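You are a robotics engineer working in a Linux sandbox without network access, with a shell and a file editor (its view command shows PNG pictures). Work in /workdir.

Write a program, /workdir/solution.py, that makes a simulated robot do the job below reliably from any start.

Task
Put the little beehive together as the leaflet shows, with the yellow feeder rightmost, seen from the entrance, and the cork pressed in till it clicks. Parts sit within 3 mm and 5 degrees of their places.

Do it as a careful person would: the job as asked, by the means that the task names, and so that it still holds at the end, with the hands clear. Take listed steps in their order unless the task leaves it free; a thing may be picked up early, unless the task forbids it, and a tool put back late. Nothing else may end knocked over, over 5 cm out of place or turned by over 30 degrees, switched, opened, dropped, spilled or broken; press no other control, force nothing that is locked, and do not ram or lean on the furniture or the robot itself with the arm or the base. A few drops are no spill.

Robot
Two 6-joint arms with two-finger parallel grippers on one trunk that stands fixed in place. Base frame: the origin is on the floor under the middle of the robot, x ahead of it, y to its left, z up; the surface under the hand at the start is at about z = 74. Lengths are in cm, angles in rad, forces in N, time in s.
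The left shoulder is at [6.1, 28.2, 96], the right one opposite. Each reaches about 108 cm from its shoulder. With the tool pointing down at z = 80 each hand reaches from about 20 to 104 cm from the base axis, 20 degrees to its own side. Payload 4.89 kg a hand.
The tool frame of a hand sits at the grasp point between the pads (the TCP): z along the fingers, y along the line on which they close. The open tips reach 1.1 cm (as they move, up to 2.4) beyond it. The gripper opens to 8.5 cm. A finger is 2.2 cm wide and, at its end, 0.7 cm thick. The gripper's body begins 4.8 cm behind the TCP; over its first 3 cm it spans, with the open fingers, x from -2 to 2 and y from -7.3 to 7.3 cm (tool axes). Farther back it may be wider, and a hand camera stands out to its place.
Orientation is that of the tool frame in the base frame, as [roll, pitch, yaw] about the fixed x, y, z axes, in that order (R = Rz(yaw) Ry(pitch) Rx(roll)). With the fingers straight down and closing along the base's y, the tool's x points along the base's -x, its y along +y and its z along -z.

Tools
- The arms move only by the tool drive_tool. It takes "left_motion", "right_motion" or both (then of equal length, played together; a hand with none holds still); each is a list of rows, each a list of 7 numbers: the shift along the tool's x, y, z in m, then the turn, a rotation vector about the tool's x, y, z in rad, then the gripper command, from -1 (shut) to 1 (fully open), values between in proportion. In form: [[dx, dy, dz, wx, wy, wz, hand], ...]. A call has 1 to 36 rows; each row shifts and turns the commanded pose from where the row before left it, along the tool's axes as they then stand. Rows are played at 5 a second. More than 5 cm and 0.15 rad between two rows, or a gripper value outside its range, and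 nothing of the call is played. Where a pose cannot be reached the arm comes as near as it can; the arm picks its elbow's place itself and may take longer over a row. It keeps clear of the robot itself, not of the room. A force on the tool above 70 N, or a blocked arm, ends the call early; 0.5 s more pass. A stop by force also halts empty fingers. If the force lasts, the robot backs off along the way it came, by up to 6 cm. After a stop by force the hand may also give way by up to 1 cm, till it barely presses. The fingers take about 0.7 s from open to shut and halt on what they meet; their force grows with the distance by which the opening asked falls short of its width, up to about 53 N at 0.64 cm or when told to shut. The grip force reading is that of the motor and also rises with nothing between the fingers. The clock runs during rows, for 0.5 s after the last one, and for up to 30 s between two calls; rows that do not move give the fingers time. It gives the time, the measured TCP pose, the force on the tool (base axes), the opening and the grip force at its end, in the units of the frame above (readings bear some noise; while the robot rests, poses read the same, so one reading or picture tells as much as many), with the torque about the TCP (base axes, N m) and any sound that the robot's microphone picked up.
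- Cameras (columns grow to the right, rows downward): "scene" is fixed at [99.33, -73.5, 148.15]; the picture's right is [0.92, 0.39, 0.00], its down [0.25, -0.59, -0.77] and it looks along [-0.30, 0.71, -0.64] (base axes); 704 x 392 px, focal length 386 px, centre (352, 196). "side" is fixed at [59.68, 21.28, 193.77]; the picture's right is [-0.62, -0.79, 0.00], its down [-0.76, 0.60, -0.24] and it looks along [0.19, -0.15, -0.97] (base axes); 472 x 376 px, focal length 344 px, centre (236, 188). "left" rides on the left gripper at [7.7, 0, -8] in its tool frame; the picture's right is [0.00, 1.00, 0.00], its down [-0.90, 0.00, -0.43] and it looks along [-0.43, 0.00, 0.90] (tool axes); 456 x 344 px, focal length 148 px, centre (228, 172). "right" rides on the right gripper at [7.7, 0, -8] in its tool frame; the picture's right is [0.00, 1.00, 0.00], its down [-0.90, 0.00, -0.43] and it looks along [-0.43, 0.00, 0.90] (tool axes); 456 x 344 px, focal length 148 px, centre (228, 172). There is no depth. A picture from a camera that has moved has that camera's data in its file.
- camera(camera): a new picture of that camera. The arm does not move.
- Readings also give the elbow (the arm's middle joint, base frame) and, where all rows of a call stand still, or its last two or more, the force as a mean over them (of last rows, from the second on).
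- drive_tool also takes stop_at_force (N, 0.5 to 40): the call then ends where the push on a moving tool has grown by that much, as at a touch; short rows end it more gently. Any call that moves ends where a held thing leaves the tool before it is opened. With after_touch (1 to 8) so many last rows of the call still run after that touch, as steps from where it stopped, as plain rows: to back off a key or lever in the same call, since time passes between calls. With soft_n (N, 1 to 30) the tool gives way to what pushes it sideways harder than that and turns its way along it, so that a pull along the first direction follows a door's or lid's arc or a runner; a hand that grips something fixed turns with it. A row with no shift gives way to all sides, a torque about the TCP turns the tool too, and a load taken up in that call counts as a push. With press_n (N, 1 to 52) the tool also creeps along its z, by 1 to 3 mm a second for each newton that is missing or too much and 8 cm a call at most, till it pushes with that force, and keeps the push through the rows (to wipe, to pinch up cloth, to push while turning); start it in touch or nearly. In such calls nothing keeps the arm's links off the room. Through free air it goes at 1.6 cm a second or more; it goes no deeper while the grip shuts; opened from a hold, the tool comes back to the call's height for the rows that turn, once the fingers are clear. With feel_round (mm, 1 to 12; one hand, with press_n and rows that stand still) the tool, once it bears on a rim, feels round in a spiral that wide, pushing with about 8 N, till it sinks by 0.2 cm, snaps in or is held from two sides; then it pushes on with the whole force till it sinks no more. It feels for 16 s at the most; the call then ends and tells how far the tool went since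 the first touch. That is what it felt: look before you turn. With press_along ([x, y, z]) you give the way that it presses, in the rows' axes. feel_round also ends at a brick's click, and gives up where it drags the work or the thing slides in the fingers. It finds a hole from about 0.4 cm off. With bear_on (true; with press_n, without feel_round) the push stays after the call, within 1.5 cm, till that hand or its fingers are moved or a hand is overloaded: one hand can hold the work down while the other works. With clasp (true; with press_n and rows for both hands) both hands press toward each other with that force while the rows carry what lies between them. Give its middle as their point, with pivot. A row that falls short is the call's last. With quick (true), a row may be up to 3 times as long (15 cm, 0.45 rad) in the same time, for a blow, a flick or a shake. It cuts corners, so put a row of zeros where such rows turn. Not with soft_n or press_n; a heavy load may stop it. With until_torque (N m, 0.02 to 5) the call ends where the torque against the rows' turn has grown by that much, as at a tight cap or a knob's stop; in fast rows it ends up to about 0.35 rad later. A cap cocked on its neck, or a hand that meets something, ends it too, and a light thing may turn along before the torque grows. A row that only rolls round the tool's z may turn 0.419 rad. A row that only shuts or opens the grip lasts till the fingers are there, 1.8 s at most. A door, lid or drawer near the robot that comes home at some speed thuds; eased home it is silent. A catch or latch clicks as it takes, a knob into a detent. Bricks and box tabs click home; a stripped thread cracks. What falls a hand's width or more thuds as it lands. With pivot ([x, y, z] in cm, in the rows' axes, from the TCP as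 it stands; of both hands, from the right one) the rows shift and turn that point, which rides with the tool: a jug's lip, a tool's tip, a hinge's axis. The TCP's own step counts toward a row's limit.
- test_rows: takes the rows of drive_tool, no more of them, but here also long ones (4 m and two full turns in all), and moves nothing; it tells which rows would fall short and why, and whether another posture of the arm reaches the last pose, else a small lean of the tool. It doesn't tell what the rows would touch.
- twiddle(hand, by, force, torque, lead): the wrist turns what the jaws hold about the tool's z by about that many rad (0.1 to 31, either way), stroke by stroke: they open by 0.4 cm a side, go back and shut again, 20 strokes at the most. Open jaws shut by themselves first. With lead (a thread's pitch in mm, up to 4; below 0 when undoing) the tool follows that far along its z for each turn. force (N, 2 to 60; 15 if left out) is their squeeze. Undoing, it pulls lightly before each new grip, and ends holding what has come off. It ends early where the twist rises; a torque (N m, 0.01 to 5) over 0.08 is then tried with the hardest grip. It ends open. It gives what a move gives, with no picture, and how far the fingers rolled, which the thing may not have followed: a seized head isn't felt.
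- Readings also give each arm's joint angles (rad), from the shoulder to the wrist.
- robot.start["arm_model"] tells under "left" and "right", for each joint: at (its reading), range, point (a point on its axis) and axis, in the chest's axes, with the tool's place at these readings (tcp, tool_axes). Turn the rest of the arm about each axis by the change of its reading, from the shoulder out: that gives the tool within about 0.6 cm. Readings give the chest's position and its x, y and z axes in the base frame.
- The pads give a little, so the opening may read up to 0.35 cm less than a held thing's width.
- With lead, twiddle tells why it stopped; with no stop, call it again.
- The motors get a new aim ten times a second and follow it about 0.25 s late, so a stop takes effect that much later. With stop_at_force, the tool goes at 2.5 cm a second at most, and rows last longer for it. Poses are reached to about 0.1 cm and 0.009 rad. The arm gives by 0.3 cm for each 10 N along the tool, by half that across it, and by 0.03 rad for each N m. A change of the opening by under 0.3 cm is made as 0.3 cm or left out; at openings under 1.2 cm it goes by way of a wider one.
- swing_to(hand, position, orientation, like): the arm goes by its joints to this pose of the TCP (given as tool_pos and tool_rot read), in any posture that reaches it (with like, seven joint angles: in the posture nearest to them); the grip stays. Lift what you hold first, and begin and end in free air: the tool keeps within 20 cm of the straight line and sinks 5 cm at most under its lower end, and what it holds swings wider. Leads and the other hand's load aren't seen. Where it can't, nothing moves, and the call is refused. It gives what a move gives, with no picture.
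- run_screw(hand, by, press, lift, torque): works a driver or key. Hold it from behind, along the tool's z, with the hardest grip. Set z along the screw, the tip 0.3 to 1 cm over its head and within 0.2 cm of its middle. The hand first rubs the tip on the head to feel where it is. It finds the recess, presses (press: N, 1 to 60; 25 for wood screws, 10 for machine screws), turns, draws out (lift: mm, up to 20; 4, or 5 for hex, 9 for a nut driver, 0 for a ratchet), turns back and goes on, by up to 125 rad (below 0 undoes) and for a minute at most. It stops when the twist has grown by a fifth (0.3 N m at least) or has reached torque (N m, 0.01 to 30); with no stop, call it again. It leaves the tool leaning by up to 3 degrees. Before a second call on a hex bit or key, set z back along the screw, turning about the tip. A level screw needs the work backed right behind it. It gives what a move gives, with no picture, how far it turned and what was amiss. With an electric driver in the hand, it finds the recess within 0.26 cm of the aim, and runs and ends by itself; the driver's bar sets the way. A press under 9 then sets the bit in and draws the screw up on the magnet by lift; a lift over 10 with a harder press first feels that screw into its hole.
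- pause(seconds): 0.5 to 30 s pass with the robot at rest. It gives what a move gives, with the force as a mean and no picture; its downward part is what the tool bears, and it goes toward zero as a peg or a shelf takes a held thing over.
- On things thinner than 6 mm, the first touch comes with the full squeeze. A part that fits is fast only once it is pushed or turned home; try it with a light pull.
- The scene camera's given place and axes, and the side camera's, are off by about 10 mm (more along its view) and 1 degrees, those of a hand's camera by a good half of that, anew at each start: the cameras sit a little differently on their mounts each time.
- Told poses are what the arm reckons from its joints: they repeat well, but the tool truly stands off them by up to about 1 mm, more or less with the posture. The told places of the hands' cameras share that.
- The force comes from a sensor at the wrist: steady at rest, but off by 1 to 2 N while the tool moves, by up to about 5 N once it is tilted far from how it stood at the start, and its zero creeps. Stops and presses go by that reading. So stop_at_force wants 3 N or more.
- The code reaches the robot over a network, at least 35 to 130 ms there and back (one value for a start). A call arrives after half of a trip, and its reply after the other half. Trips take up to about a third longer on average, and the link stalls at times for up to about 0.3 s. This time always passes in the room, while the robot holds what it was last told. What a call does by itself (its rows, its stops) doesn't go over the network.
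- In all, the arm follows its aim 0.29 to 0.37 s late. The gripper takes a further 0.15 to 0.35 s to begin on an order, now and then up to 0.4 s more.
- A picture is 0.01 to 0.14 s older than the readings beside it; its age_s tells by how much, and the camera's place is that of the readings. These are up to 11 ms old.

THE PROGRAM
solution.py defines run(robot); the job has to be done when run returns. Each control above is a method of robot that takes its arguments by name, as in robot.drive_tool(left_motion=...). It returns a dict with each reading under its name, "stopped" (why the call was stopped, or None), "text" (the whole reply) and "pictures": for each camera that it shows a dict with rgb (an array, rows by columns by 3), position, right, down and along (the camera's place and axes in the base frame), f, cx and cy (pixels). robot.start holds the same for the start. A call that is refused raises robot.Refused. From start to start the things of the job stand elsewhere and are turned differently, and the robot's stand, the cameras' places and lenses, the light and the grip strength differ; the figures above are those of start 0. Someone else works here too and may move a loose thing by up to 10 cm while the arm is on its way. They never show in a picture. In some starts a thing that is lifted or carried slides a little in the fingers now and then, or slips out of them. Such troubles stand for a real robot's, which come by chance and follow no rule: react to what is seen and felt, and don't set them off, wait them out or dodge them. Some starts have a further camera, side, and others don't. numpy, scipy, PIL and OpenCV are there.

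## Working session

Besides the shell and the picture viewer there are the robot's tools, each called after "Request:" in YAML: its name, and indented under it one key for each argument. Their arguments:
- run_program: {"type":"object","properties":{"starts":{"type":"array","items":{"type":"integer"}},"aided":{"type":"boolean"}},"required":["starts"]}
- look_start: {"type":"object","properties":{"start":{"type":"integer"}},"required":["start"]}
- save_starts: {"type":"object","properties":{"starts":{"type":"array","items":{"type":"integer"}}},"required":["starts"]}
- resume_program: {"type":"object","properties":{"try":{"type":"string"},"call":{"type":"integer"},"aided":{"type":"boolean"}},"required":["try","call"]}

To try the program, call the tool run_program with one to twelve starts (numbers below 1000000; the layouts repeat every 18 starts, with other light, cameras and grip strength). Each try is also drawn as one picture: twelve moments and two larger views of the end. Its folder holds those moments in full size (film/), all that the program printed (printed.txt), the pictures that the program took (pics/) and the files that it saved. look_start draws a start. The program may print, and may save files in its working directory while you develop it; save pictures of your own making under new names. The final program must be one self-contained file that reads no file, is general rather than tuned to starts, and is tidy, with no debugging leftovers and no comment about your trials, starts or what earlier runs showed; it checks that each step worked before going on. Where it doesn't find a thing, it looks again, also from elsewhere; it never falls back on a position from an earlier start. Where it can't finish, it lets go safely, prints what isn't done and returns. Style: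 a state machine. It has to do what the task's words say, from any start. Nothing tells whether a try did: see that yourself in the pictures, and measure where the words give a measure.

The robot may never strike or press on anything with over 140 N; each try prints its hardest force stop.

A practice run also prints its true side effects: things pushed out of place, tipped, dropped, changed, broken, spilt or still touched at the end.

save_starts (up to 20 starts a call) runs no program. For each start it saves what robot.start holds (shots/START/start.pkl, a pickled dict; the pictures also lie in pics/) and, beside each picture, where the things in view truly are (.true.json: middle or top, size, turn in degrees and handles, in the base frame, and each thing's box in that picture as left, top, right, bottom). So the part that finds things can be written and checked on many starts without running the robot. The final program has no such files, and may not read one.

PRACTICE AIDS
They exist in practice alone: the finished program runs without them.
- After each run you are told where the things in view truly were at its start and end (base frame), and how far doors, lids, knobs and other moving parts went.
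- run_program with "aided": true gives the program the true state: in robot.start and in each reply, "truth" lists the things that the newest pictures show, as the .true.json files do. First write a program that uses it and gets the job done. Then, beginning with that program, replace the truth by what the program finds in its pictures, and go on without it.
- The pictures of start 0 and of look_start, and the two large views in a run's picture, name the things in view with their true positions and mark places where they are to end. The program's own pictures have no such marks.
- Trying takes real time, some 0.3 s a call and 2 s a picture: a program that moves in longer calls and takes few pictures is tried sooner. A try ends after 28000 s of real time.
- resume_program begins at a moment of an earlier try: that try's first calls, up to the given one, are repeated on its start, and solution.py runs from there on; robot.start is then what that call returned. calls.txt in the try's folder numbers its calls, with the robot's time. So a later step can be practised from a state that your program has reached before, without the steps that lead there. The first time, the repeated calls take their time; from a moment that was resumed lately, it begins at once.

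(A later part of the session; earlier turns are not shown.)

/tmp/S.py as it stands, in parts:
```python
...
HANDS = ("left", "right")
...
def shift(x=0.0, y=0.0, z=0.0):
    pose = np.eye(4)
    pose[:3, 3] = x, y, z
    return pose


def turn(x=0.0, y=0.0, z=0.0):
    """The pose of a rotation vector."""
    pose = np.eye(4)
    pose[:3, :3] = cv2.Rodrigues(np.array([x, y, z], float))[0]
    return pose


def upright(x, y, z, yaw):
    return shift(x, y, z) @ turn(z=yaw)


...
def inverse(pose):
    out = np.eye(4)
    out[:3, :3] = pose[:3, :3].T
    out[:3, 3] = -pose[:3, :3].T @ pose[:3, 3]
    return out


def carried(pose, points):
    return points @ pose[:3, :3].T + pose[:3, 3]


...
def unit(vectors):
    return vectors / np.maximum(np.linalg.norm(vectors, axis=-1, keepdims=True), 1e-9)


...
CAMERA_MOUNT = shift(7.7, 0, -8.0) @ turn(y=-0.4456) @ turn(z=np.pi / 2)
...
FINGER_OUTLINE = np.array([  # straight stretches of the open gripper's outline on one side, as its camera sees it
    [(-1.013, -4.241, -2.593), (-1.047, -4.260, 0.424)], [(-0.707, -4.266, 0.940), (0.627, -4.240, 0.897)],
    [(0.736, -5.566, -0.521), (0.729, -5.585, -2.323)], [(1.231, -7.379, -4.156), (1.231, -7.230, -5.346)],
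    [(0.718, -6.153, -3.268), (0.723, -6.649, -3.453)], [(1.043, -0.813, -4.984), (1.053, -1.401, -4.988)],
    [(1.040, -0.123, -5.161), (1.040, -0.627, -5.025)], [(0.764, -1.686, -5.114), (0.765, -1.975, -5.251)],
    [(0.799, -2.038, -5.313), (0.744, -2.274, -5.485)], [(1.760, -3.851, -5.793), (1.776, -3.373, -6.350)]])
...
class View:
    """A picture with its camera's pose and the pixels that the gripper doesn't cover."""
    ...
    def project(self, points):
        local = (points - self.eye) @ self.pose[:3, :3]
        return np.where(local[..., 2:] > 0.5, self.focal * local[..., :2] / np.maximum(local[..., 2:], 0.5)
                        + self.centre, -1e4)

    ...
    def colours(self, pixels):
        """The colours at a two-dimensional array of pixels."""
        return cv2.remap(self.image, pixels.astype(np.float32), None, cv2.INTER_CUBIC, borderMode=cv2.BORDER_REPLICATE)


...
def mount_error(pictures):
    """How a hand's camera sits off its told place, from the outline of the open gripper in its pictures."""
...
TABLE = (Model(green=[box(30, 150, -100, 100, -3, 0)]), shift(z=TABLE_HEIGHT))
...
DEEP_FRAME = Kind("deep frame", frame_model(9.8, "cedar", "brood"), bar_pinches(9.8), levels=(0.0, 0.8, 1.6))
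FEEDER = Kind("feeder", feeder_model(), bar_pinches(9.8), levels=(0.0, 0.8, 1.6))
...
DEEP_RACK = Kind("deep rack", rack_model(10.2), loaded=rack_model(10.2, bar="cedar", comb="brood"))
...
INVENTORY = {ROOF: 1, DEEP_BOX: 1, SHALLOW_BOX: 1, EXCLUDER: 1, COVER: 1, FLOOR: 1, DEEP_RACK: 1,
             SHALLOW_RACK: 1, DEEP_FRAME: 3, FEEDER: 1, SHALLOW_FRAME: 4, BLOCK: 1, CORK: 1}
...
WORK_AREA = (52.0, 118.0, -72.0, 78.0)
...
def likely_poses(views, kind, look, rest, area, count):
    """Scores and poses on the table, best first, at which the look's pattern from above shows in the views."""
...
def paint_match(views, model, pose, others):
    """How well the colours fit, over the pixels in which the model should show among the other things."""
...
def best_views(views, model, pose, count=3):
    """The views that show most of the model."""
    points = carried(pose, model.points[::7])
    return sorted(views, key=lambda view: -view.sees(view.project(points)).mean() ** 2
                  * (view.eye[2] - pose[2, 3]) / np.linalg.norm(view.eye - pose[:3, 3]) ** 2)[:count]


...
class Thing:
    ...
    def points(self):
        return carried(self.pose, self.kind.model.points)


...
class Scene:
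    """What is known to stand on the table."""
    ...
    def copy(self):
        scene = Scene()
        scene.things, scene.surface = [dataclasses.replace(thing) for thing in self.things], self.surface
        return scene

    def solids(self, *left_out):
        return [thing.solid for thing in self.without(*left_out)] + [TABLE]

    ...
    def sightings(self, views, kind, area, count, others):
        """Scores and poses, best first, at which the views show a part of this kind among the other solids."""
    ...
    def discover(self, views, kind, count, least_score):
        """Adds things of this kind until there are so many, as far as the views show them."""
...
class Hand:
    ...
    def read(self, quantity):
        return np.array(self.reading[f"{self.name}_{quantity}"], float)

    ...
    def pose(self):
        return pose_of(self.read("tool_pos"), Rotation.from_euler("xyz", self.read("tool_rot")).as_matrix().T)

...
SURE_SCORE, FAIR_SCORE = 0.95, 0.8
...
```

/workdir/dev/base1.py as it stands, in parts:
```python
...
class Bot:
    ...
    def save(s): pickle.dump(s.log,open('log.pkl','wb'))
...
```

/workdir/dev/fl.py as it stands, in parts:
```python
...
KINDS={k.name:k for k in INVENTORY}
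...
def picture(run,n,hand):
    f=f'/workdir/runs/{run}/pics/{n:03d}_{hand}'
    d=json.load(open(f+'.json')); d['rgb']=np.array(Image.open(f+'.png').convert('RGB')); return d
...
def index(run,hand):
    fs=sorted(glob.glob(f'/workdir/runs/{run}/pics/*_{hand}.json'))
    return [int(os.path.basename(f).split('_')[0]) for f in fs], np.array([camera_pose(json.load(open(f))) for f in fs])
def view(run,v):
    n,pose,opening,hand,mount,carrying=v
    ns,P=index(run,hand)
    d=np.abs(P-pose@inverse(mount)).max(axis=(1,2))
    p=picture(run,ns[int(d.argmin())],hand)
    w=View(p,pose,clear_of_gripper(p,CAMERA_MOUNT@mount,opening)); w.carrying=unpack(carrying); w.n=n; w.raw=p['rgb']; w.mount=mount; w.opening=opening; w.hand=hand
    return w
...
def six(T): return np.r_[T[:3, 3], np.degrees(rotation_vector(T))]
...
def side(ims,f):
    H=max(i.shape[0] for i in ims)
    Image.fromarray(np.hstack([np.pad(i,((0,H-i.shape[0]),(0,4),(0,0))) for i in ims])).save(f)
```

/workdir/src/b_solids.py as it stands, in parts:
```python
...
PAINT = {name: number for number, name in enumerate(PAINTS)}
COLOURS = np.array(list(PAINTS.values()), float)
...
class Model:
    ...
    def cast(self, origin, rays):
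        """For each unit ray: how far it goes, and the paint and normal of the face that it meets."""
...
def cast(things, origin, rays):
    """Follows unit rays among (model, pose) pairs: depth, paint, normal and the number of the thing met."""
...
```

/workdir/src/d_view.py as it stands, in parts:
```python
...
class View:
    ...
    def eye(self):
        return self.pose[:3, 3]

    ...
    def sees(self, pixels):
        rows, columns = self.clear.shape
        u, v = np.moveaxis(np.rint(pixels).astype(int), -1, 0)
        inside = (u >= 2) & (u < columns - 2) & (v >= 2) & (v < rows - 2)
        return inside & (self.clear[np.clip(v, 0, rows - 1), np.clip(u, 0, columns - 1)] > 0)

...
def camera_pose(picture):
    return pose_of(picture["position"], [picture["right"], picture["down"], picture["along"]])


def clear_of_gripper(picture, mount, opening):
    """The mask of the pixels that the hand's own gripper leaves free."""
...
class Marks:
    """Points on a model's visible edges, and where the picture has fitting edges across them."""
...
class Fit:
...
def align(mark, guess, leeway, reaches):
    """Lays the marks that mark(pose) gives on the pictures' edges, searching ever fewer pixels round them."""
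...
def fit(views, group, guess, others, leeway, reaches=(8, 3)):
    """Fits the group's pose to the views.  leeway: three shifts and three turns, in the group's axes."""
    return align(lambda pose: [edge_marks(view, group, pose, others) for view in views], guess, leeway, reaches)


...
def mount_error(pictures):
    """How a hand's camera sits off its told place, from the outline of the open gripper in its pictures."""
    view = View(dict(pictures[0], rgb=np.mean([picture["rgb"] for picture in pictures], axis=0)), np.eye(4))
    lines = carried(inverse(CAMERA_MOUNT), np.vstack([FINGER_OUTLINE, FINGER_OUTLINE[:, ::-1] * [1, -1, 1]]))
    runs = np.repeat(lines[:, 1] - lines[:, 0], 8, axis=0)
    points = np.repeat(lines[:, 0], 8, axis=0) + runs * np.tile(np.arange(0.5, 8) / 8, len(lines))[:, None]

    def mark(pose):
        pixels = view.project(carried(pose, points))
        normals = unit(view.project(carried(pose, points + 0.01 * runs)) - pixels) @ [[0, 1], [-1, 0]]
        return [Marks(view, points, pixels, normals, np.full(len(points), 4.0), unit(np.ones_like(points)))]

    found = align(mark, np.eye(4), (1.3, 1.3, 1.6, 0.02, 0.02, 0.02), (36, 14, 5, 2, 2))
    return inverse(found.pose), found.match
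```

View /tmp/a.png

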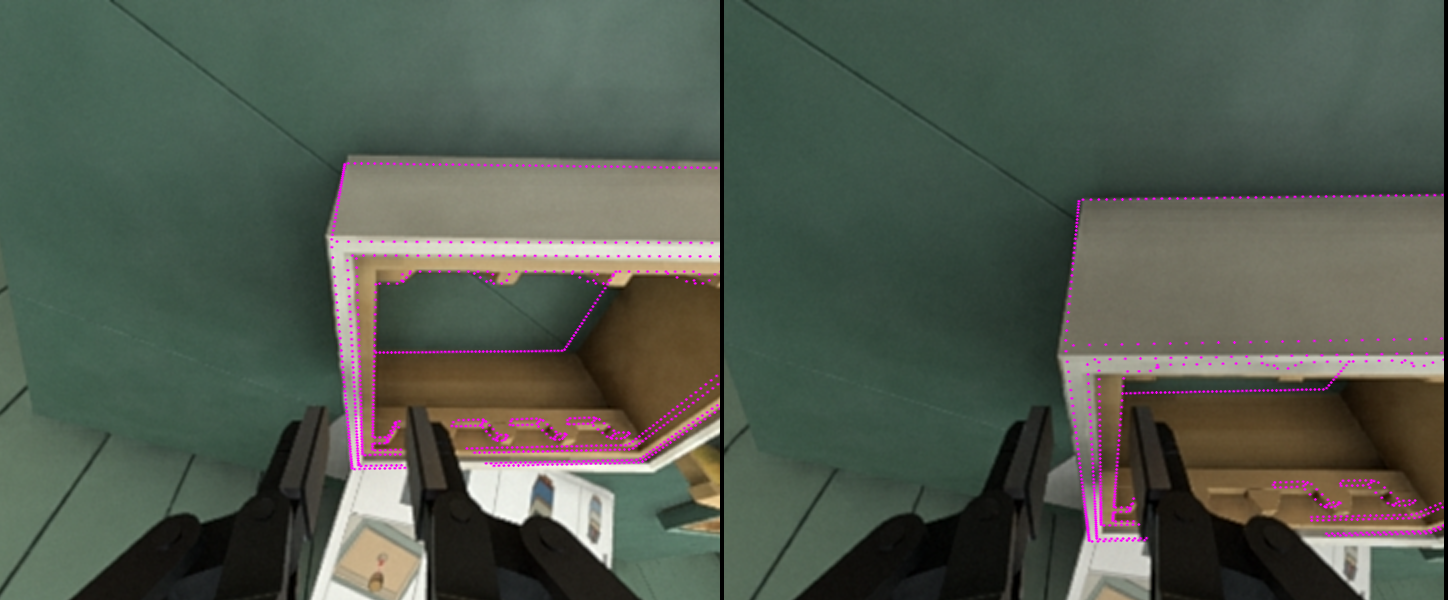

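```bash
cd /workdir/dev && export OMP_NUM_THREADS=1 OPENBLAS_NUM_THREADS=1; cat ../src/c_gripper.py; cat > t24.py <<'E'
from fl import *
for s in range(36,48):
    run=f'012_start{s}'; out=[]
    for hand in HANDS:
        ns,_=index(run,hand); ns=[n for n in ns if n>0][:5]
        pics=[picture(run,n,hand) for n in ns]
        m,match=mount_error(pics)
        out.append(f"{hand[0]} {six(m)} {match:.2f}")
    print(s,*out)
E
python t24.py
```

```text
# -------------------------------------------------------------------------------------- gripper

FULL_OPENING = 8.5
CAMERA_MOUNT = shift(7.7, 0, -8.0) @ turn(y=-0.4456) @ turn(z=np.pi / 2)


def tip_length(opening):
    """How far the finger tips reach beyond the TCP; the fingers swing on a parallelogram."""
    return np.sqrt(5.715 ** 2 - (opening / 2 - 0.49) ** 2) - 3.23


def link(a, b, radius, half_width):
    """A flat bar with rounded ends between two (y, z) points."""
    rim = radius * np.array([[np.cos(k * np.pi / 4), np.sin(k * np.pi / 4)] for k in range(8)])
    outline = np.vstack([rim + a, rim + b])
    return prism(outline[ConvexHull(outline).vertices], 0, -half_width, half_width)


def finger_solids(opening):
    """The solids of both fingers and their links, in the tool frame."""
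    y, z = opening / 2, tip_length(opening)
    inner, outer = np.array([y + 0.78, z - 4.46]), np.array([y + 2.57, z - 5.11])
    swing = np.arctan2(3.76, 4.3) - np.arctan2(y - 0.49, z + 3.23)
    knuckle = np.array([3.06, -8.31]) + 3.18 * np.array([np.cos(swing - 0.13), np.sin(swing - 0.13)])
    one = [prism([(y, z), (y + 0.7, z), (y + 0.75, z - 3.75), (y, z - 3.75)], 0, -1.1, 1.1),
           prism([(y + 0.7, z - 0.55), (y + 1.32, z - 1.6), (y + 1.34, z - 3.75), (y + 0.7, z - 3.75)], 0, -0.75, 0.75),
           link(inner, outer, 0.6, 1.35), link(outer, knuckle, 0.6, 1.35),
           link(inner, (1.27, -7.66), 0.65, 1.95), link(knuckle, (3.06, -8.31), 0.6, 1.0)]
    return [solid for part in one for solid in mirrored(part, y=True)]


PALM = [box(-1.9, 1.9, -2.0, 2.0, -8.0, -4.8), lathe((3.0, -7.0), (3.75, -8.5), (3.75, -15.0), sides=12)]
FITTINGS = [box(-5.3, -3.5, -1.5, 1.5, -12.0, -8.3), carried(CAMERA_MOUNT, box(-1.9, 1.9, -1.9, 1.9, -2.8, 0.6)),
            box(3.5, 8.0, -0.6, 0.6, -12.5, -10.0)]
FINGER_OUTLINE = np.array([  # straight stretches of the open gripper's outline on one side, as its camera sees it
    [(-1.013, -4.241, -2.593), (-1.047, -4.260, 0.424)], [(-0.707, -4.266, 0.940), (0.627, -4.240, 0.897)],
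    [(0.736, -5.566, -0.521), (0.729, -5.585, -2.323)], [(1.231, -7.379, -4.156), (1.231, -7.230, -5.346)],
    [(0.718, -6.153, -3.268), (0.723, -6.649, -3.453)], [(1.043, -0.813, -4.984), (1.053, -1.401, -4.988)],
    [(1.040, -0.123, -5.161), (1.040, -0.627, -5.025)], [(0.764, -1.686, -5.114), (0.765, -1.975, -5.251)],
    [(0.799, -2.038, -5.313), (0.744, -2.274, -5.485)], [(1.760, -3.851, -5.793), (1.776, -3.373, -6.350)]])


@functools.cache
def gripper(opening):
    return Model(black=finger_solids(opening) + PALM + FITTINGS)
36 l [-0.07 -0.1  -0.3   0.31 -0.39 -0.5 ] 0.97 r [ 0.17  0.15  0.31 -0.36  0.33 -0.09] 0.97
37 l [ 0.09 -0.03  0.18 -0.33  0.33  0.43] 0.96 r [ 0.39  0.73  0.15  0.35  0.15 -0.39] 0.97
38 l [ 0.21 -0.34  1.11 -0.19  0.1  -0.39] 0.43 r [ 0.26 -0.35 -0.21  0.17 -0.07  0.11] 0.97
39 l [ 0.45  0.19 -0.59  0.13  0.17  0.06] 0.98 r [-0.2  -0.12 -0.77  0.09 -0.37  0.81] 0.98
40 l [ 0.66  0.05  0.18 -0.02  0.02  0.74] 0.95 r [-0.66  0.45  0.34  0.3  -0.1   0.53] 0.94
41 l [-0.12  0.24  0.28 -0.19  0.12  0.07] 0.97 r [ 0.28  0.1  -1.11  0.43 -0.34 -0.03] 0.99
42 l [-0.17 -0.75 -0.3   0.5   0.03 -0.2 ] 0.91 r [ 0.16 -0.01  0.48  0.32 -0.45 -0.05] 0.88
43 l [-0.06  0.47 -0.18  0.21 -0.13 -0.3 ] 0.99 r [ 0.35  0.25 -0.14 -0.15  0.16 -0.45] 0.99
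44 l [-0.45  0.64 -0.72  0.82  0.48 -0.01] 0.98 r [-0.41  0.26  0.16 -0.92  0.34  0.19] 0.99
45 l [-0.27  0.31 -0.5   0.69  0.26 -0.56] 0.99 r [ 0.04 -0.24 -0.13  0.24  0.33 -0.03] 0.96
46 l [ 0.47  0.42  0.61  0.09 -0.29 -0.54] 0.90 r [-0.17  0.45 -0.34  0.18  0.05 -0.69] 0.98
47 l [ 0.39  0.23 -0.17  0.1  -0.08 -0.44] 0.99 r [ 0.07 -0.66  0.26  1.29  0.28  1.63] 0.31
```

```bash
cd /workdir && export OMP_NUM_THREADS=1 OPENBLAS_NUM_THREADS=1; python - <<'E'
def sub(f,a,b,n=1):
    s=open(f).read(); assert s.count(a)>=1,(f,a); open(f,'w').write(s.replace(a,b,n))
sub('src/d_view.py','''    found = align(mark, np.eye(4), (1.3, 1.3, 1.6, 0.02, 0.02, 0.02), (36, 14, 5, 2, 2))
    return inverse(found.pose), found.match''','''    leeway = (1.3, 1.3, 1.6, 0.02, 0.02, 0.02)
    guesses = [align(mark, shift(*offset), leeway, (20, 8, 4)) for offset in itertools.product((-0.7, 0, 0.7), repeat=3)]
    best = max(guesses, key=lambda guess: guess.match)
    found = align(mark, shift(*best.pose[:3, 3]), leeway, (8, 4, 2, 2))
    return inverse(found.pose), found.match''')
E
cd dev; cat > t24.py <<'E'
from fl import *
import time
for run in [f'012_start{s}' for s in range(36,48)]+[f'006_start{s}' for s in (19,21,22,23,24,25,27,28,29,32,33)]:
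    out=[]; t=time.time()
    for hand in HANDS:
        ns,_=index(run,hand); ns=[n for n in ns if n>0][:5]
        if not ns: continue
        pics=[picture(run,n,hand) for n in ns]
        m,match=mount_error(pics)
        out.append(f"{hand[0]} {six(m)} {match:.2f}")
    print(run[-2:],*out,round(time.time()-t))
E
python t24.py
```

```text
36 l [-0.08 -0.1  -0.3   0.31 -0.38 -0.5 ] 0.97 r [ 0.17  0.15  0.31 -0.36  0.33 -0.09] 0.97 2
37 l [ 0.09 -0.03  0.18 -0.33  0.33  0.43] 0.96 r [ 0.39  0.73  0.15  0.35  0.15 -0.39] 0.97 2
38 l [ 0.21 -0.34  1.11 -0.2   0.1  -0.38] 0.43 r [ 0.26 -0.35 -0.21  0.17 -0.07  0.11] 0.97 2
39 l [ 0.45  0.19 -0.59  0.13  0.17  0.06] 0.98 r [-0.2  -0.12 -0.77  0.1  -0.37  0.81] 0.98 2
40 l [ 0.66  0.05  0.18 -0.02  0.02  0.74] 0.95 r [-0.66  0.45  0.34  0.3  -0.1   0.53] 0.94 2
41 l [-0.12  0.24  0.28 -0.2   0.12  0.07] 0.97 r [ 0.28  0.1  -1.11  0.43 -0.34 -0.03] 0.99 2
42 l [-0.17 -0.75 -0.3   0.5   0.03 -0.2 ] 0.91 r [ 0.16 -0.01  0.48  0.32 -0.46 -0.05] 0.88 2
43 l [-0.06  0.47 -0.18  0.21 -0.13 -0.3 ] 0.99 r [ 0.35  0.25 -0.14 -0.15  0.16 -0.45] 0.99 2
44 l [-0.45  0.64 -0.72  0.83  0.48 -0.01] 0.98 r [-0.41  0.26  0.16 -0.92  0.34  0.19] 0.99 2
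45 l [-0.27  0.32 -0.5   0.7   0.26 -0.56] 0.99 r [ 0.04 -0.24 -0.13  0.24  0.33 -0.03] 0.96 2
46 l [ 0.47  0.42  0.61  0.09 -0.29 -0.54] 0.90 r [-0.16  0.45 -0.33  0.17  0.05 -0.69] 0.98 2
47 l [ 0.39  0.23 -0.17  0.1  -0.08 -0.44] 0.99 r [ 0.3  -0.12  0.47  0.91  0.25 -0.24] 0.33 2
19 l [-0.54  0.53 -0.4  -0.38 -0.46  0.75] 0.98 r [ 0.08 -0.1  -0.83  0.34  0.1  -0.42] 0.99 2
21 l [ 0.36 -0.56  0.55  0.23 -0.26 -0.13] 0.70 r [-0.18 -0.35 -0.95  0.35 -0.01 -0.15] 0.99 2
22 l [ 0.12  0.17  0.12  0.02  0.29 -0.26] 0.98 r [ 0.36 -0.09  0.69  0.1   0.17 -0.13] 0.80 2
23 l [ 0.3   0.11 -0.75 -0.01 -0.22  0.01] 0.99 r [ 0.02 -0.55 -0.35  0.57 -0.13 -0.63] 0.94 2
24 l [ 0.1  -0.18 -1.07  0.46 -0.26 -0.02] 0.99 r [-0.32  0.73 -0.24  0.43  1.13  0.2 ] 0.98 2
25 l [ 0.59 -0.47 -0.74  0.6  -0.24  0.42] 0.99 r [-0.09 -0.   -0.15 -0.13 -0.07  0.43] 0.98 2
27 l [ 0.47  0.12  0.51 -0.28 -0.56  0.07] 0.91 r [ 0.24  0.19 -1.17 -0.21  0.01 -0.02] 0.96 2
28 l [-0.15 -0.64 -0.24 -0.32  0.23 -0.22] 0.93 r [-0.29 -0.21  0.48  0.26  0.3   0.52] 0.84 2
29 l [-0.24 -0.42 -0.22 -0.27 -0.32 -0.16] 0.97 r [ 0.52  0.12  0.27  0.43 -0.09  0.37] 0.94 2
32 l [ 0.27  0.48 -0.05  0.2   0.27  0.1 ] 0.98 r [-0.51  0.22 -0.77  0.21  0.37  0.72] 0.98 2
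33 l [-0.09 -0.05  0.35  0.33 -0.34 -0.07] 0.91 r [-0.56  0.14  0.19 -0.14 -0.55 -0.69] 0.95 2
```

```bash
cd /workdir/dev && export OMP_NUM_THREADS=1 OPENBLAS_NUM_THREADS=1; cat > t25.py <<'E'
from fl import *
ims=[]
for run,hand in (('012_start47','right'),('012_start38','left'),('012_start47','left')):
    ns,_=index(run,hand); ns=[n for n in ns if n>0][:5]
    pics=[picture(run,n,hand) for n in ns]
    m,match=mount_error(pics)
    im=np.uint8(np.clip(255*(np.mean([p['rgb'] for p in pics],axis=0)/255)**0.6,0,255))
    v=View(pics[0],CAMERA_MOUNT@m)
    lines=np.vstack([FINGER_OUTLINE, FINGER_OUTLINE[:, ::-1] * [1, -1, 1]])
    im=cv2.resize(im,None,fx=2,fy=2,interpolation=cv2.INTER_CUBIC)
    for a,b in v.project(lines):
        cv2.line(im,tuple(np.int32((a+.5)*2)),tuple(np.int32((b+.5)*2)),(255,0,255),1)
    ims.append(im[340:]); print(pics[0]['f'])
Image.fromarray(np.vstack(ims)).save('/tmp/a.png')
E
python t25.py
```

```text
147.5
147.5
147.5
```

View /tmp/a.png

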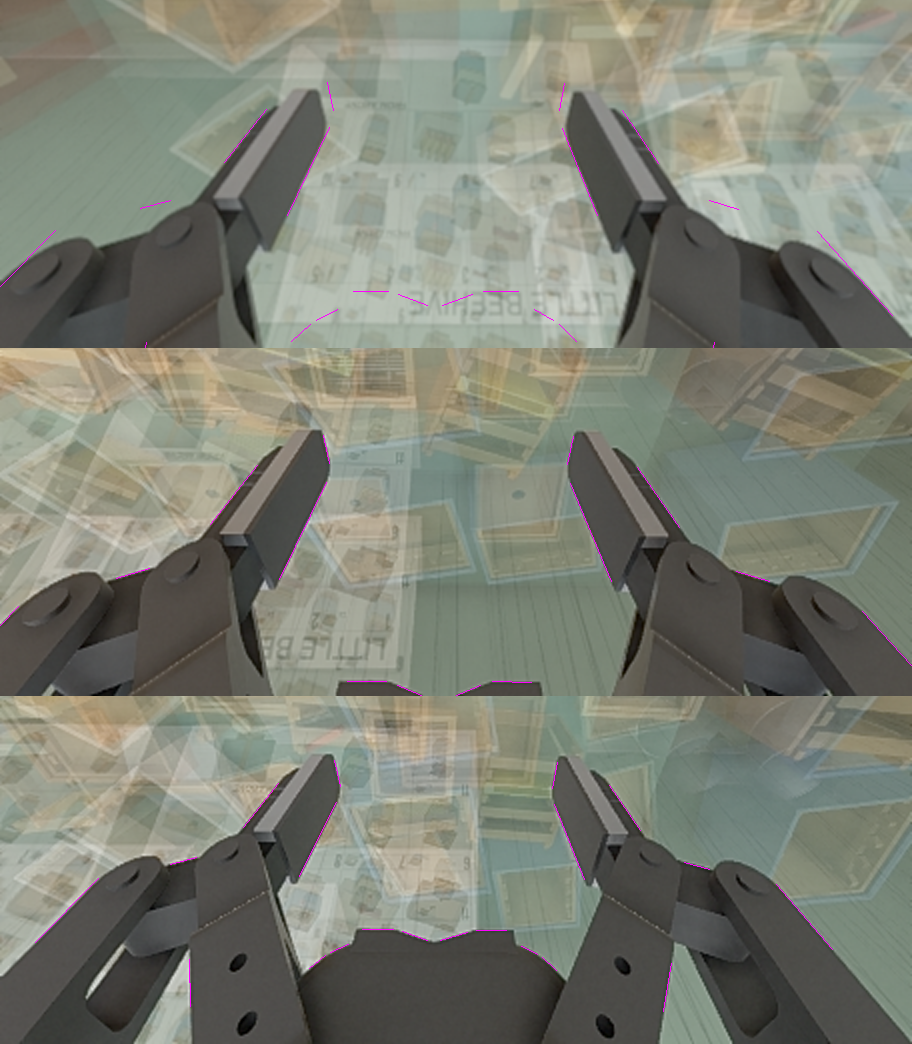

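```bash
cd /workdir && export OMP_NUM_THREADS=1 OPENBLAS_NUM_THREADS=1; grep -ln "outline\|OUTLINE" dev/*.py; python - <<'E'
def sub(f,a,b,n=1):
    s=open(f).read(); assert s.count(a)>=1,(f,a); open(f,'w').write(s.replace(a,b,n))
s=open('src/d_view.py').read()
i=s.index('    def mark(pose):\n        pixels = view.project(carried(pose, points))')
s=s[:i]+'''    def mark(pose):
        pixels = view.project(carried(pose, points))
        normals = unit(view.project(carried(pose, points + 0.01 * runs)) - pixels) @ [[0, 1], [-1, 0]]
        seen = view.sees(pixels + [0, 3])
        return [Marks(view, points[seen], pixels[seen], normals[seen], np.full(seen.sum(), 4.0),
                      unit(np.ones_like(points[seen])))]

    leeway = (1.0, 1.0, 1.0, 0.012, 0.012, 0.012)
    guesses = [align(mark, shift(*offset), leeway, (16, 6, 3))
               for offset in itertools.product((-0.8, 0, 0.8), (-0.8, 0, 0.8), (-1.5, -0.75, 0, 0.75, 1.5))]
    best = max(guesses, key=lambda guess: guess.match)
    found = align(mark, shift(*best.pose[:3, 3]), leeway, (8, 4, 2, 2))
    return inverse(found.pose), found.match
'''
open('src/d_view.py','w').write(s)
E
cd dev; cat > t24.py <<'E'
from fl import *
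import time
full=S.FINGER_OUTLINE.copy(); D=[]
for run in [f'012_start{s}' for s in range(36,48)]+[f'006_start{s}' for s in (21,22,24,27)]:
    out=[]; t=time.time()
    for hand in HANDS:
        ns,_=index(run,hand); ns=[n for n in ns if n>0][:5]
        pics=[picture(run,n,hand) for n in ns]
        S.FINGER_OUTLINE=full; m,match=mount_error(pics)
        S.FINGER_OUTLINE=full[:5]; m2,match2=mount_error(pics)
        D.append(six(inverse(m)@m2))
        out.append(f"{hand[0]} {six(m)} {match:.2f}")
    print(run[-2:],*out,round(time.time()-t))
D=np.array(D); print(D.mean(0),D.std(0),np.abs(D).max(0))
E
python t24.py
```

```text
dev/t25.py
36 l [-0.07 -0.1  -0.3   0.29 -0.39 -0.49] 0.97 r [ 0.17  0.15  0.31 -0.34  0.33 -0.09] 0.98 6
37 l [ 0.09 -0.03  0.18 -0.31  0.33  0.43] 0.99 r [ 0.39  0.73  0.15  0.33  0.15 -0.38] 0.97 5
38 l [ 0.23 -0.34  1.11 -0.19  0.04 -0.34] 0.98 r [ 0.26 -0.35 -0.21  0.15 -0.07  0.12] 0.98 5
39 l [ 0.45  0.19 -0.58  0.12  0.16  0.06] 0.98 r [-0.2  -0.12 -0.77  0.08 -0.37  0.8 ] 0.98 5
40 l [ 0.66  0.05  0.18 -0.01  0.01  0.74] 0.98 r [-0.66  0.45  0.34  0.28 -0.1   0.53] 0.97 5
41 l [-0.12  0.24  0.28 -0.17  0.11  0.07] 0.97 r [ 0.28  0.09 -1.11  0.39 -0.34 -0.03] 0.99 6
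42 l [-0.17 -0.75 -0.3   0.47  0.02 -0.2 ] 0.99 r [ 0.16 -0.01  0.48  0.3  -0.45 -0.06] 0.97 5
43 l [-0.06  0.47 -0.18  0.2  -0.13 -0.3 ] 0.99 r [ 0.36  0.25 -0.14 -0.14  0.16 -0.44] 0.99 5
44 l [-0.45  0.63 -0.72  0.77  0.48 -0.01] 0.98 r [-0.41  0.27  0.16 -0.86  0.34  0.19] 0.99 5
45 l [-0.27  0.31 -0.5   0.65  0.26 -0.56] 0.99 r [ 0.04 -0.24 -0.13  0.22  0.32 -0.03] 0.97 5
46 l [ 0.47  0.41  0.61  0.07 -0.29 -0.53] 0.97 r [-0.16  0.45 -0.33  0.16  0.05 -0.68] 0.98 5
47 l [ 0.39  0.23 -0.17  0.09 -0.08 -0.44] 0.99 r [ 0.3  -0.56  1.15 -0.07  0.11 -0.41] 0.98 5
21 l [ 0.36 -0.56  0.55  0.21 -0.27 -0.13] 0.98 r [-0.18 -0.35 -0.95  0.32 -0.01 -0.15] 0.99 5
22 l [ 0.12  0.17  0.12  0.02  0.29 -0.26] 0.98 r [ 0.37 -0.09  0.69  0.08  0.16 -0.13] 0.99 5
24 l [ 0.1  -0.19 -1.06  0.42 -0.26 -0.02] 0.99 r [-0.32  0.73 -0.23  0.41  1.12  0.2 ] 0.98 5
27 l [ 0.47  0.12  0.51 -0.26 -0.56  0.07] 0.98 r [ 0.24  0.19 -1.17 -0.19  0.01 -0.01] 0.96 5
[ 0.    0.   -0.    0.01 -0.01  0.  ] [0.04 0.01 0.01 0.06 0.13 0.07] [0.1  0.02 0.02 0.13 0.38 0.2 ]
```

```bash
cd /workdir && export OMP_NUM_THREADS=1 OPENBLAS_NUM_THREADS=1; python - <<'E'
def sub(f,a,b,n=1):
    s=open(f).read(); assert s.count(a)>=1,(f,a); open(f,'w').write(s.replace(a,b,n))
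sub('src/d_view.py','''    leeway = (1.0, 1.0, 1.0, 0.012, 0.012, 0.012)
    guesses = [align(mark, shift(*offset), leeway, (16, 6, 3))''','''    guesses = [align(mark, shift(*offset), (1, 1, 1, 0.012, 0.012, 0.012), (16, 6, 3))''')
sub('src/d_view.py','''shift(*best.pose[:3, 3]), leeway, (8, 4, 2, 2))''','''shift(*best.pose[:3, 3]), (1, 1, 1, 0.02, 0.02, 0.02), (8, 4, 2, 2))''')
E
cd dev; cat >> fl.py <<'E'
def survey_views(run):
    views=[]
    for hand in HANDS:
        ns,_=index(run,hand); ns=[n for n in ns if n>0][:5]
        pics=[picture(run,n,hand) for n in ns]
        m=mount_error(pics)[0]
        for p in pics:
            v=View(p,camera_pose(p)@m,clear_of_gripper(p,CAMERA_MOUNT@m,8.5)); v.raw=p['rgb']; views.append(v)
    return views
E
cat > t26.py <<'E'
from fl import *
views=survey_views(sys.argv[1]); sc=Scene()
for kind,count in INVENTORY.items():
    if kind in (DEEP_RACK,DEEP_FRAME,FEEDER):
        for s,p in sc.sightings(views,kind,WORK_AREA,count,sc.solids())[:4]: print(' ',kind.name,round(s,2),six(p))
    if kind is DEEP_RACK:
        g=upright(73.7,41.1,74,np.radians(-19))
        for look in kind.looks:
            near=best_views(views,look,g); r=fit(near,[(look,np.eye(4))],g,sc.solids(),(0.8,0.8,0.3,0.01,0.01,0.1))
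            print('true guess',r.match,paint_match(near,look,r.pose,sc.solids()),six(r.pose))
            print([ (round(float(s),2),six(p)[[0,1,5]]) for s,_,p in likely_poses(views,kind,look,np.eye(4),WORK_AREA,25)[:8]])
    sc.discover(views,kind,count,SURE_SCORE if kind.pinches else FAIR_SCORE)
side([v.raw for v in views[:5:2]]+[views[3].raw],'/tmp/a.png')
E
python t26.py 012_start45
```

```text
true guess 0.6740808461028557 0.379645045629249 [ 73.76  41.14  74.19   0.4   -0.18 -19.2 ]
[(0.57, array([ 71.2 ,  42.4 , 153.82])), (0.57, array([70. , 40.8, 72. ])), (0.57, array([71.6, 46.4, 72. ])), (0.56, array([ 70.4 , -53.6 , 173.45])), (0.56, array([75.6, 45.2, 72. ])), (0.56, array([74.4 , 40.4 , 75.27])), (0.56, array([81.6, 10. ,  0. ])), (0.56, array([ 74.  ,  41.6 , 160.36]))]
true guess 0.7848041054365446 0.425871341412074 [ 73.72  41.11  74.14   0.15  -0.09 -19.07]
[(0.59, array([ 74.8 ,  44.4 , 160.36])), (0.58, array([ 70.4 ,  44.4 , 160.36])), (0.58, array([70.4, 42.4, 72. ])), (0.57, array([71.6, 46.8, 72. ])), (0.57, array([77.6 , 41.6 , 91.64])), (0.57, array([54.4 , 58.  , 45.82])), (0.57, array([80.  ,  5.6 , 65.45])), (0.57, array([74.4 , 42.  , 91.64]))]
  deep frame 0.72 [ 68.55  45.01  75.69  -2.34   0.55 160.88]
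  deep frame 0.71 [ 76.53  42.08  75.76  -2.12  -1.93 160.93]
  deep frame 0.69 [ 75.02  37.62  75.72  -2.03  -0.02 160.79]
  deep frame 0.68 [ 80.62  40.66  75.73  -1.63   2.79 160.05]
  feeder 0.79 [ 71.11  41.35  75.59   4.09   3.08 160.35]
  feeder 0.67 [ 71.57  42.97  75.58   3.92  -2.31 160.57]
  feeder 0.53 [ 75.01  41.77  75.77  -3.61  -0.15 160.72]
  feeder 0.51 [ 76.25  42.29  74.29   1.79  -1.06 161.28]
```

View /tmp/a.png

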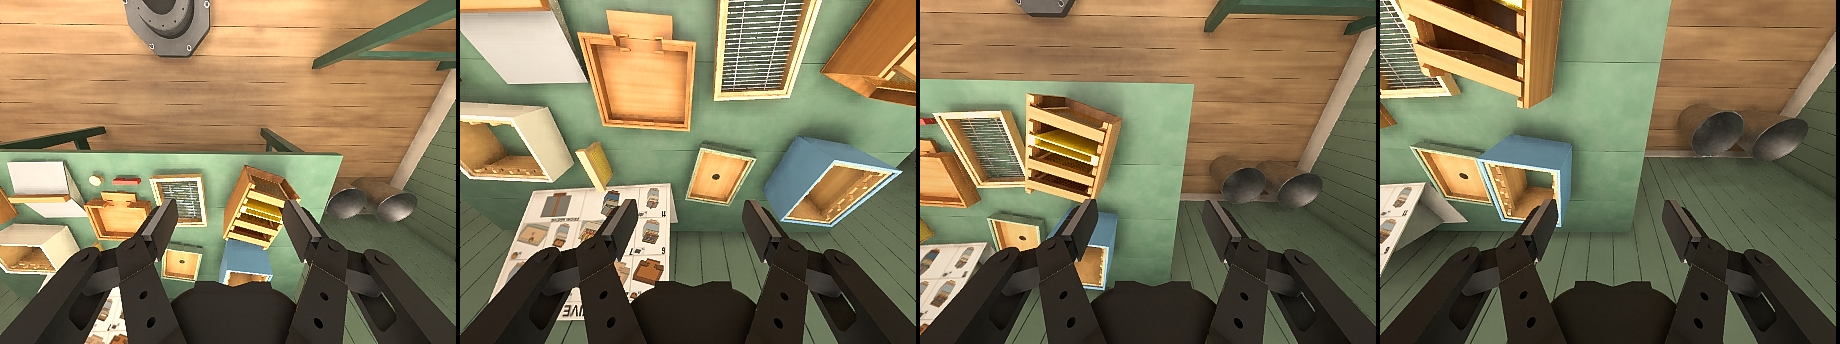

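```bash
cd /workdir/dev && export OMP_NUM_THREADS=1 OPENBLAS_NUM_THREADS=1; grep -n -A8 "^PAINT\|^COLOURS" ../src/b_solids.py | head -24; cat >> fl.py <<'E'
def survey_things(run):
    import re
    T=[]
    for l in open(f'/workdir/runs/{run}/trace.txt'):
        if l.startswith(('CHOOSE','SEARCH')): break
        m=re.match(r'   ([a-z ]+) \[(.*)\]',l)
        if m:
            v=np.array(m[2].split(),float); T.append(Thing(KINDS[m[1]],shift(*v[:3])@turn(*np.radians(v[3:]))))
    return T
E
cat > t27.py <<'E'
from fl import *
np.set_printoptions(precision=2, suppress=True, linewidth=250)
for s in range(36,48):
    run=f'012_start{s}'; views=survey_views(run); solids=[t.solid for t in survey_things(run)]+[TABLE]
    pickle.dump([(v.raw,v.pose,v.focal,v.centre,v.clear) for v in views],open(f'/tmp/sv{s}.pkl','wb'))
    for vs in (views[:5],views[5:]):
        acc={}; per=[]
        for v in vs:
            px=np.indices((114,86)).T.reshape(-1,2)*4.0+2; px=px[v.sees(px)]
            rays=v.rays(px); d,paint,n,met=cast(solids,v.eye,rays); hit=v.eye+rays*np.minimum(d,999)[:,None]
            ok=(n[:,2]>0.9)&(hit[:,0]>62)&(hit[:,0]<100)&(np.abs(hit[:,1])<58)
            c=v.colours(px[None])[0]
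            for p in set(paint[ok]): acc.setdefault(p,[]).append(c[ok&(paint==p)])
            per.append(np.median(c[ok&(paint==PAINT['green'])][:,1])/COLOURS[PAINT['green']][1])
        print(s,*[f"{k[:3]} {np.median(np.vstack(acc[PAINT[k]]),axis=0)/COLOURS[PAINT[k]]}" for k in ('green','cedar','pine','slate') if PAINT[k] in acc],np.array(per))
E
python t27.py
```

```text
4:PAINTS = {  # red, green and blue of a face that looks up
5-    "unknown": (100, 100, 100), "green": (97, 117, 93), "pine": (238, 205, 145), "cedar": (212, 150, 88),
6-    "blue": (120, 162, 190), "white": (225, 221, 203), "mint": (135, 158, 122), "slate": (173, 173, 167),
7-    "red": (222, 98, 80), "yellow": (245, 228, 95), "ochre": (215, 172, 35), "honey": (250, 205, 90), "brood": (122, 72, 20),
8-    "wire": (101, 103, 91), "black": (45, 42, 38)}
9:PAINT = {name: number for number, name in enumerate(PAINTS)}
10:COLOURS = np.array(list(PAINTS.values()), float)
11-
12-
13-def box(x0, x1, y0, y1, z0, z1):
14-    return np.array(list(itertools.product((x0, x1), (y0, y1), (z0, z1))), float)
15-
16-
17-def prism(outline, axis, low, high):
18-    """An outline in the two other axes, drawn out along this axis."""
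36 gre [0.97 0.93 0.96] ced [0.87 0.84 0.87] pin [0.91 0.84 0.83] sla [1.06 1.03 1.04] [1.03 1.   0.9  0.72 1.06]
36 gre [0.92 0.95 1.04] ced [0.85 0.88 0.95] pin [0.92 0.95 1.01] sla [0.92 0.95 1.01] [1.03 0.97 0.82 1.   1.06]
37 gre [1.25 1.23 1.22] ced [1.15 1.17 1.19] pin [1.03 1.09 1.12] sla [1.29 1.25 1.22] [1.32 1.33 1.26 1.1  1.26]
37 gre [1.32 1.29 1.29] ced [1.16 1.18 1.19] pin [1.07 1.22 1.37] sla [1.32 1.28 1.27] [1.38 1.34 1.3  1.21 1.3 ]
38 gre [0.99 1.01 1.05] ced [0.89 0.92 1.01] pin [0.87 0.87 0.9 ] sla [1.04 1.03 1.05] [1.08 1.08 0.85 0.99 1.17]
38 gre [1.17 1.16 1.14] ced [1.07 1.05 1.09] pin [1.03 1.13 1.22] sla [1.21 1.15 1.11] [1.24 1.13 1.12 1.13 1.27]
39 gre [0.83 0.79 0.81] ced [0.8  0.79 0.79] pin [0.71 0.68 0.71] sla [0.81 0.79 0.78] [0.9  0.87 0.69 0.76 0.89]
39 gre [0.82 0.79 0.78] ced [0.8  0.77 0.75] pin [0.89 0.84 0.78] sla [0.84 0.82 0.8 ] [0.82 0.87 0.76 0.75 0.78]
40 gre [0.89 0.89 0.86] ced [0.79 0.8  0.79] pin [0.82 0.78 0.73] sla [0.88 0.87 0.83] [0.99 0.82 1.   0.82 0.83]
40 gre [0.94 0.92 0.88] ced [0.77 0.72 0.68] pin [0.96 0.88 0.8 ] sla [0.88 0.85 0.79] [0.99 0.99 0.86 0.9  0.94]
41 gre [0.88 0.96 1.02] ced [0.83 0.89 0.93] pin [0.87 0.86 0.87] sla [0.87 0.92 0.96] [1.07 1.11 0.88 0.89 0.99]
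41 gre [0.84 0.91 0.94] ced [0.81 0.83 0.84] pin [0.98 0.99 0.97] sla [0.91 0.96 0.97] [1.01 0.98 0.86 0.86 1.06]
42 gre [1.13 1.16 1.14] ced [1.05 1.09 1.06] pin [0.97 1.04 1.08] sla [1.13 1.12 1.09] [1.39 1.23 1.16 1.11 1.09]
42 gre [1.23 1.21 1.15] ced [1.1  1.06 0.98] pin [1.06 1.16 1.21] sla [1.22 1.17 1.11] [1.21 1.31 1.18 1.16 1.23]
43 gre [1.03 1.05 1.14] ced [0.93 0.98 1.12] pin [0.96 0.97 1.04] sla [0.99 1.   1.05] [1.14 1.21 0.93 1.   1.14]
43 gre [0.92 0.99 1.11] ced [0.8  0.84 0.98] pin [0.86 0.86 0.91] sla [0.82 0.86 0.92] [1.1  1.03 0.84 1.   1.06]
44 gre [1.02 1.04 1.04] ced [0.91 0.94 0.98] pin [0.9  0.87 0.85] sla [0.98 0.97 0.95] [1.18 1.13 0.97 0.96 1.05]
44 gre [0.99 1.01 1.  ] ced [0.89 0.91 0.95] pin [1.   0.98 0.94] sla [0.92 0.92 0.89] [1.02 1.11 0.89 1.07 1.08]
45 gre [1.46 1.32 1.26] ced [1.16 1.25 1.3 ] pin [1.04 1.14 1.26] sla [1.32 1.25 1.2 ] [1.49 1.24 1.29 1.4  1.34]
45 gre [1.35 1.33 1.33] ced [1.19 1.27 1.33] pin [1.07 1.23 1.45] sla [1.37 1.36 1.34] [1.39 1.49 1.31 1.2  1.37]
46 gre [0.82 0.86 0.85] ced [0.86 0.87 0.84] pin [0.85 0.84 0.82] sla [0.83 0.84 0.83] [1.02 0.84 0.79 0.91 0.89]
46 gre [0.97 0.92 0.87] ced [0.94 0.87 0.82] pin [1.05 0.97 0.9 ] sla [0.99 0.91 0.86] [0.97 0.94 0.88 0.93 0.95]
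47 gre [0.88 0.94 1.  ] ced [0.86 0.9  0.97] pin [0.87 0.9  0.94] sla [0.89 0.9  0.95] [0.97 1.02 0.89 0.81 1.12]
47 gre [0.96 1.01 1.08] ced [0.85 0.92 0.98] pin [0.91 0.93 0.95] sla [0.93 0.96 0.99] [1.1  1.05 1.   0.96 1.04]
```

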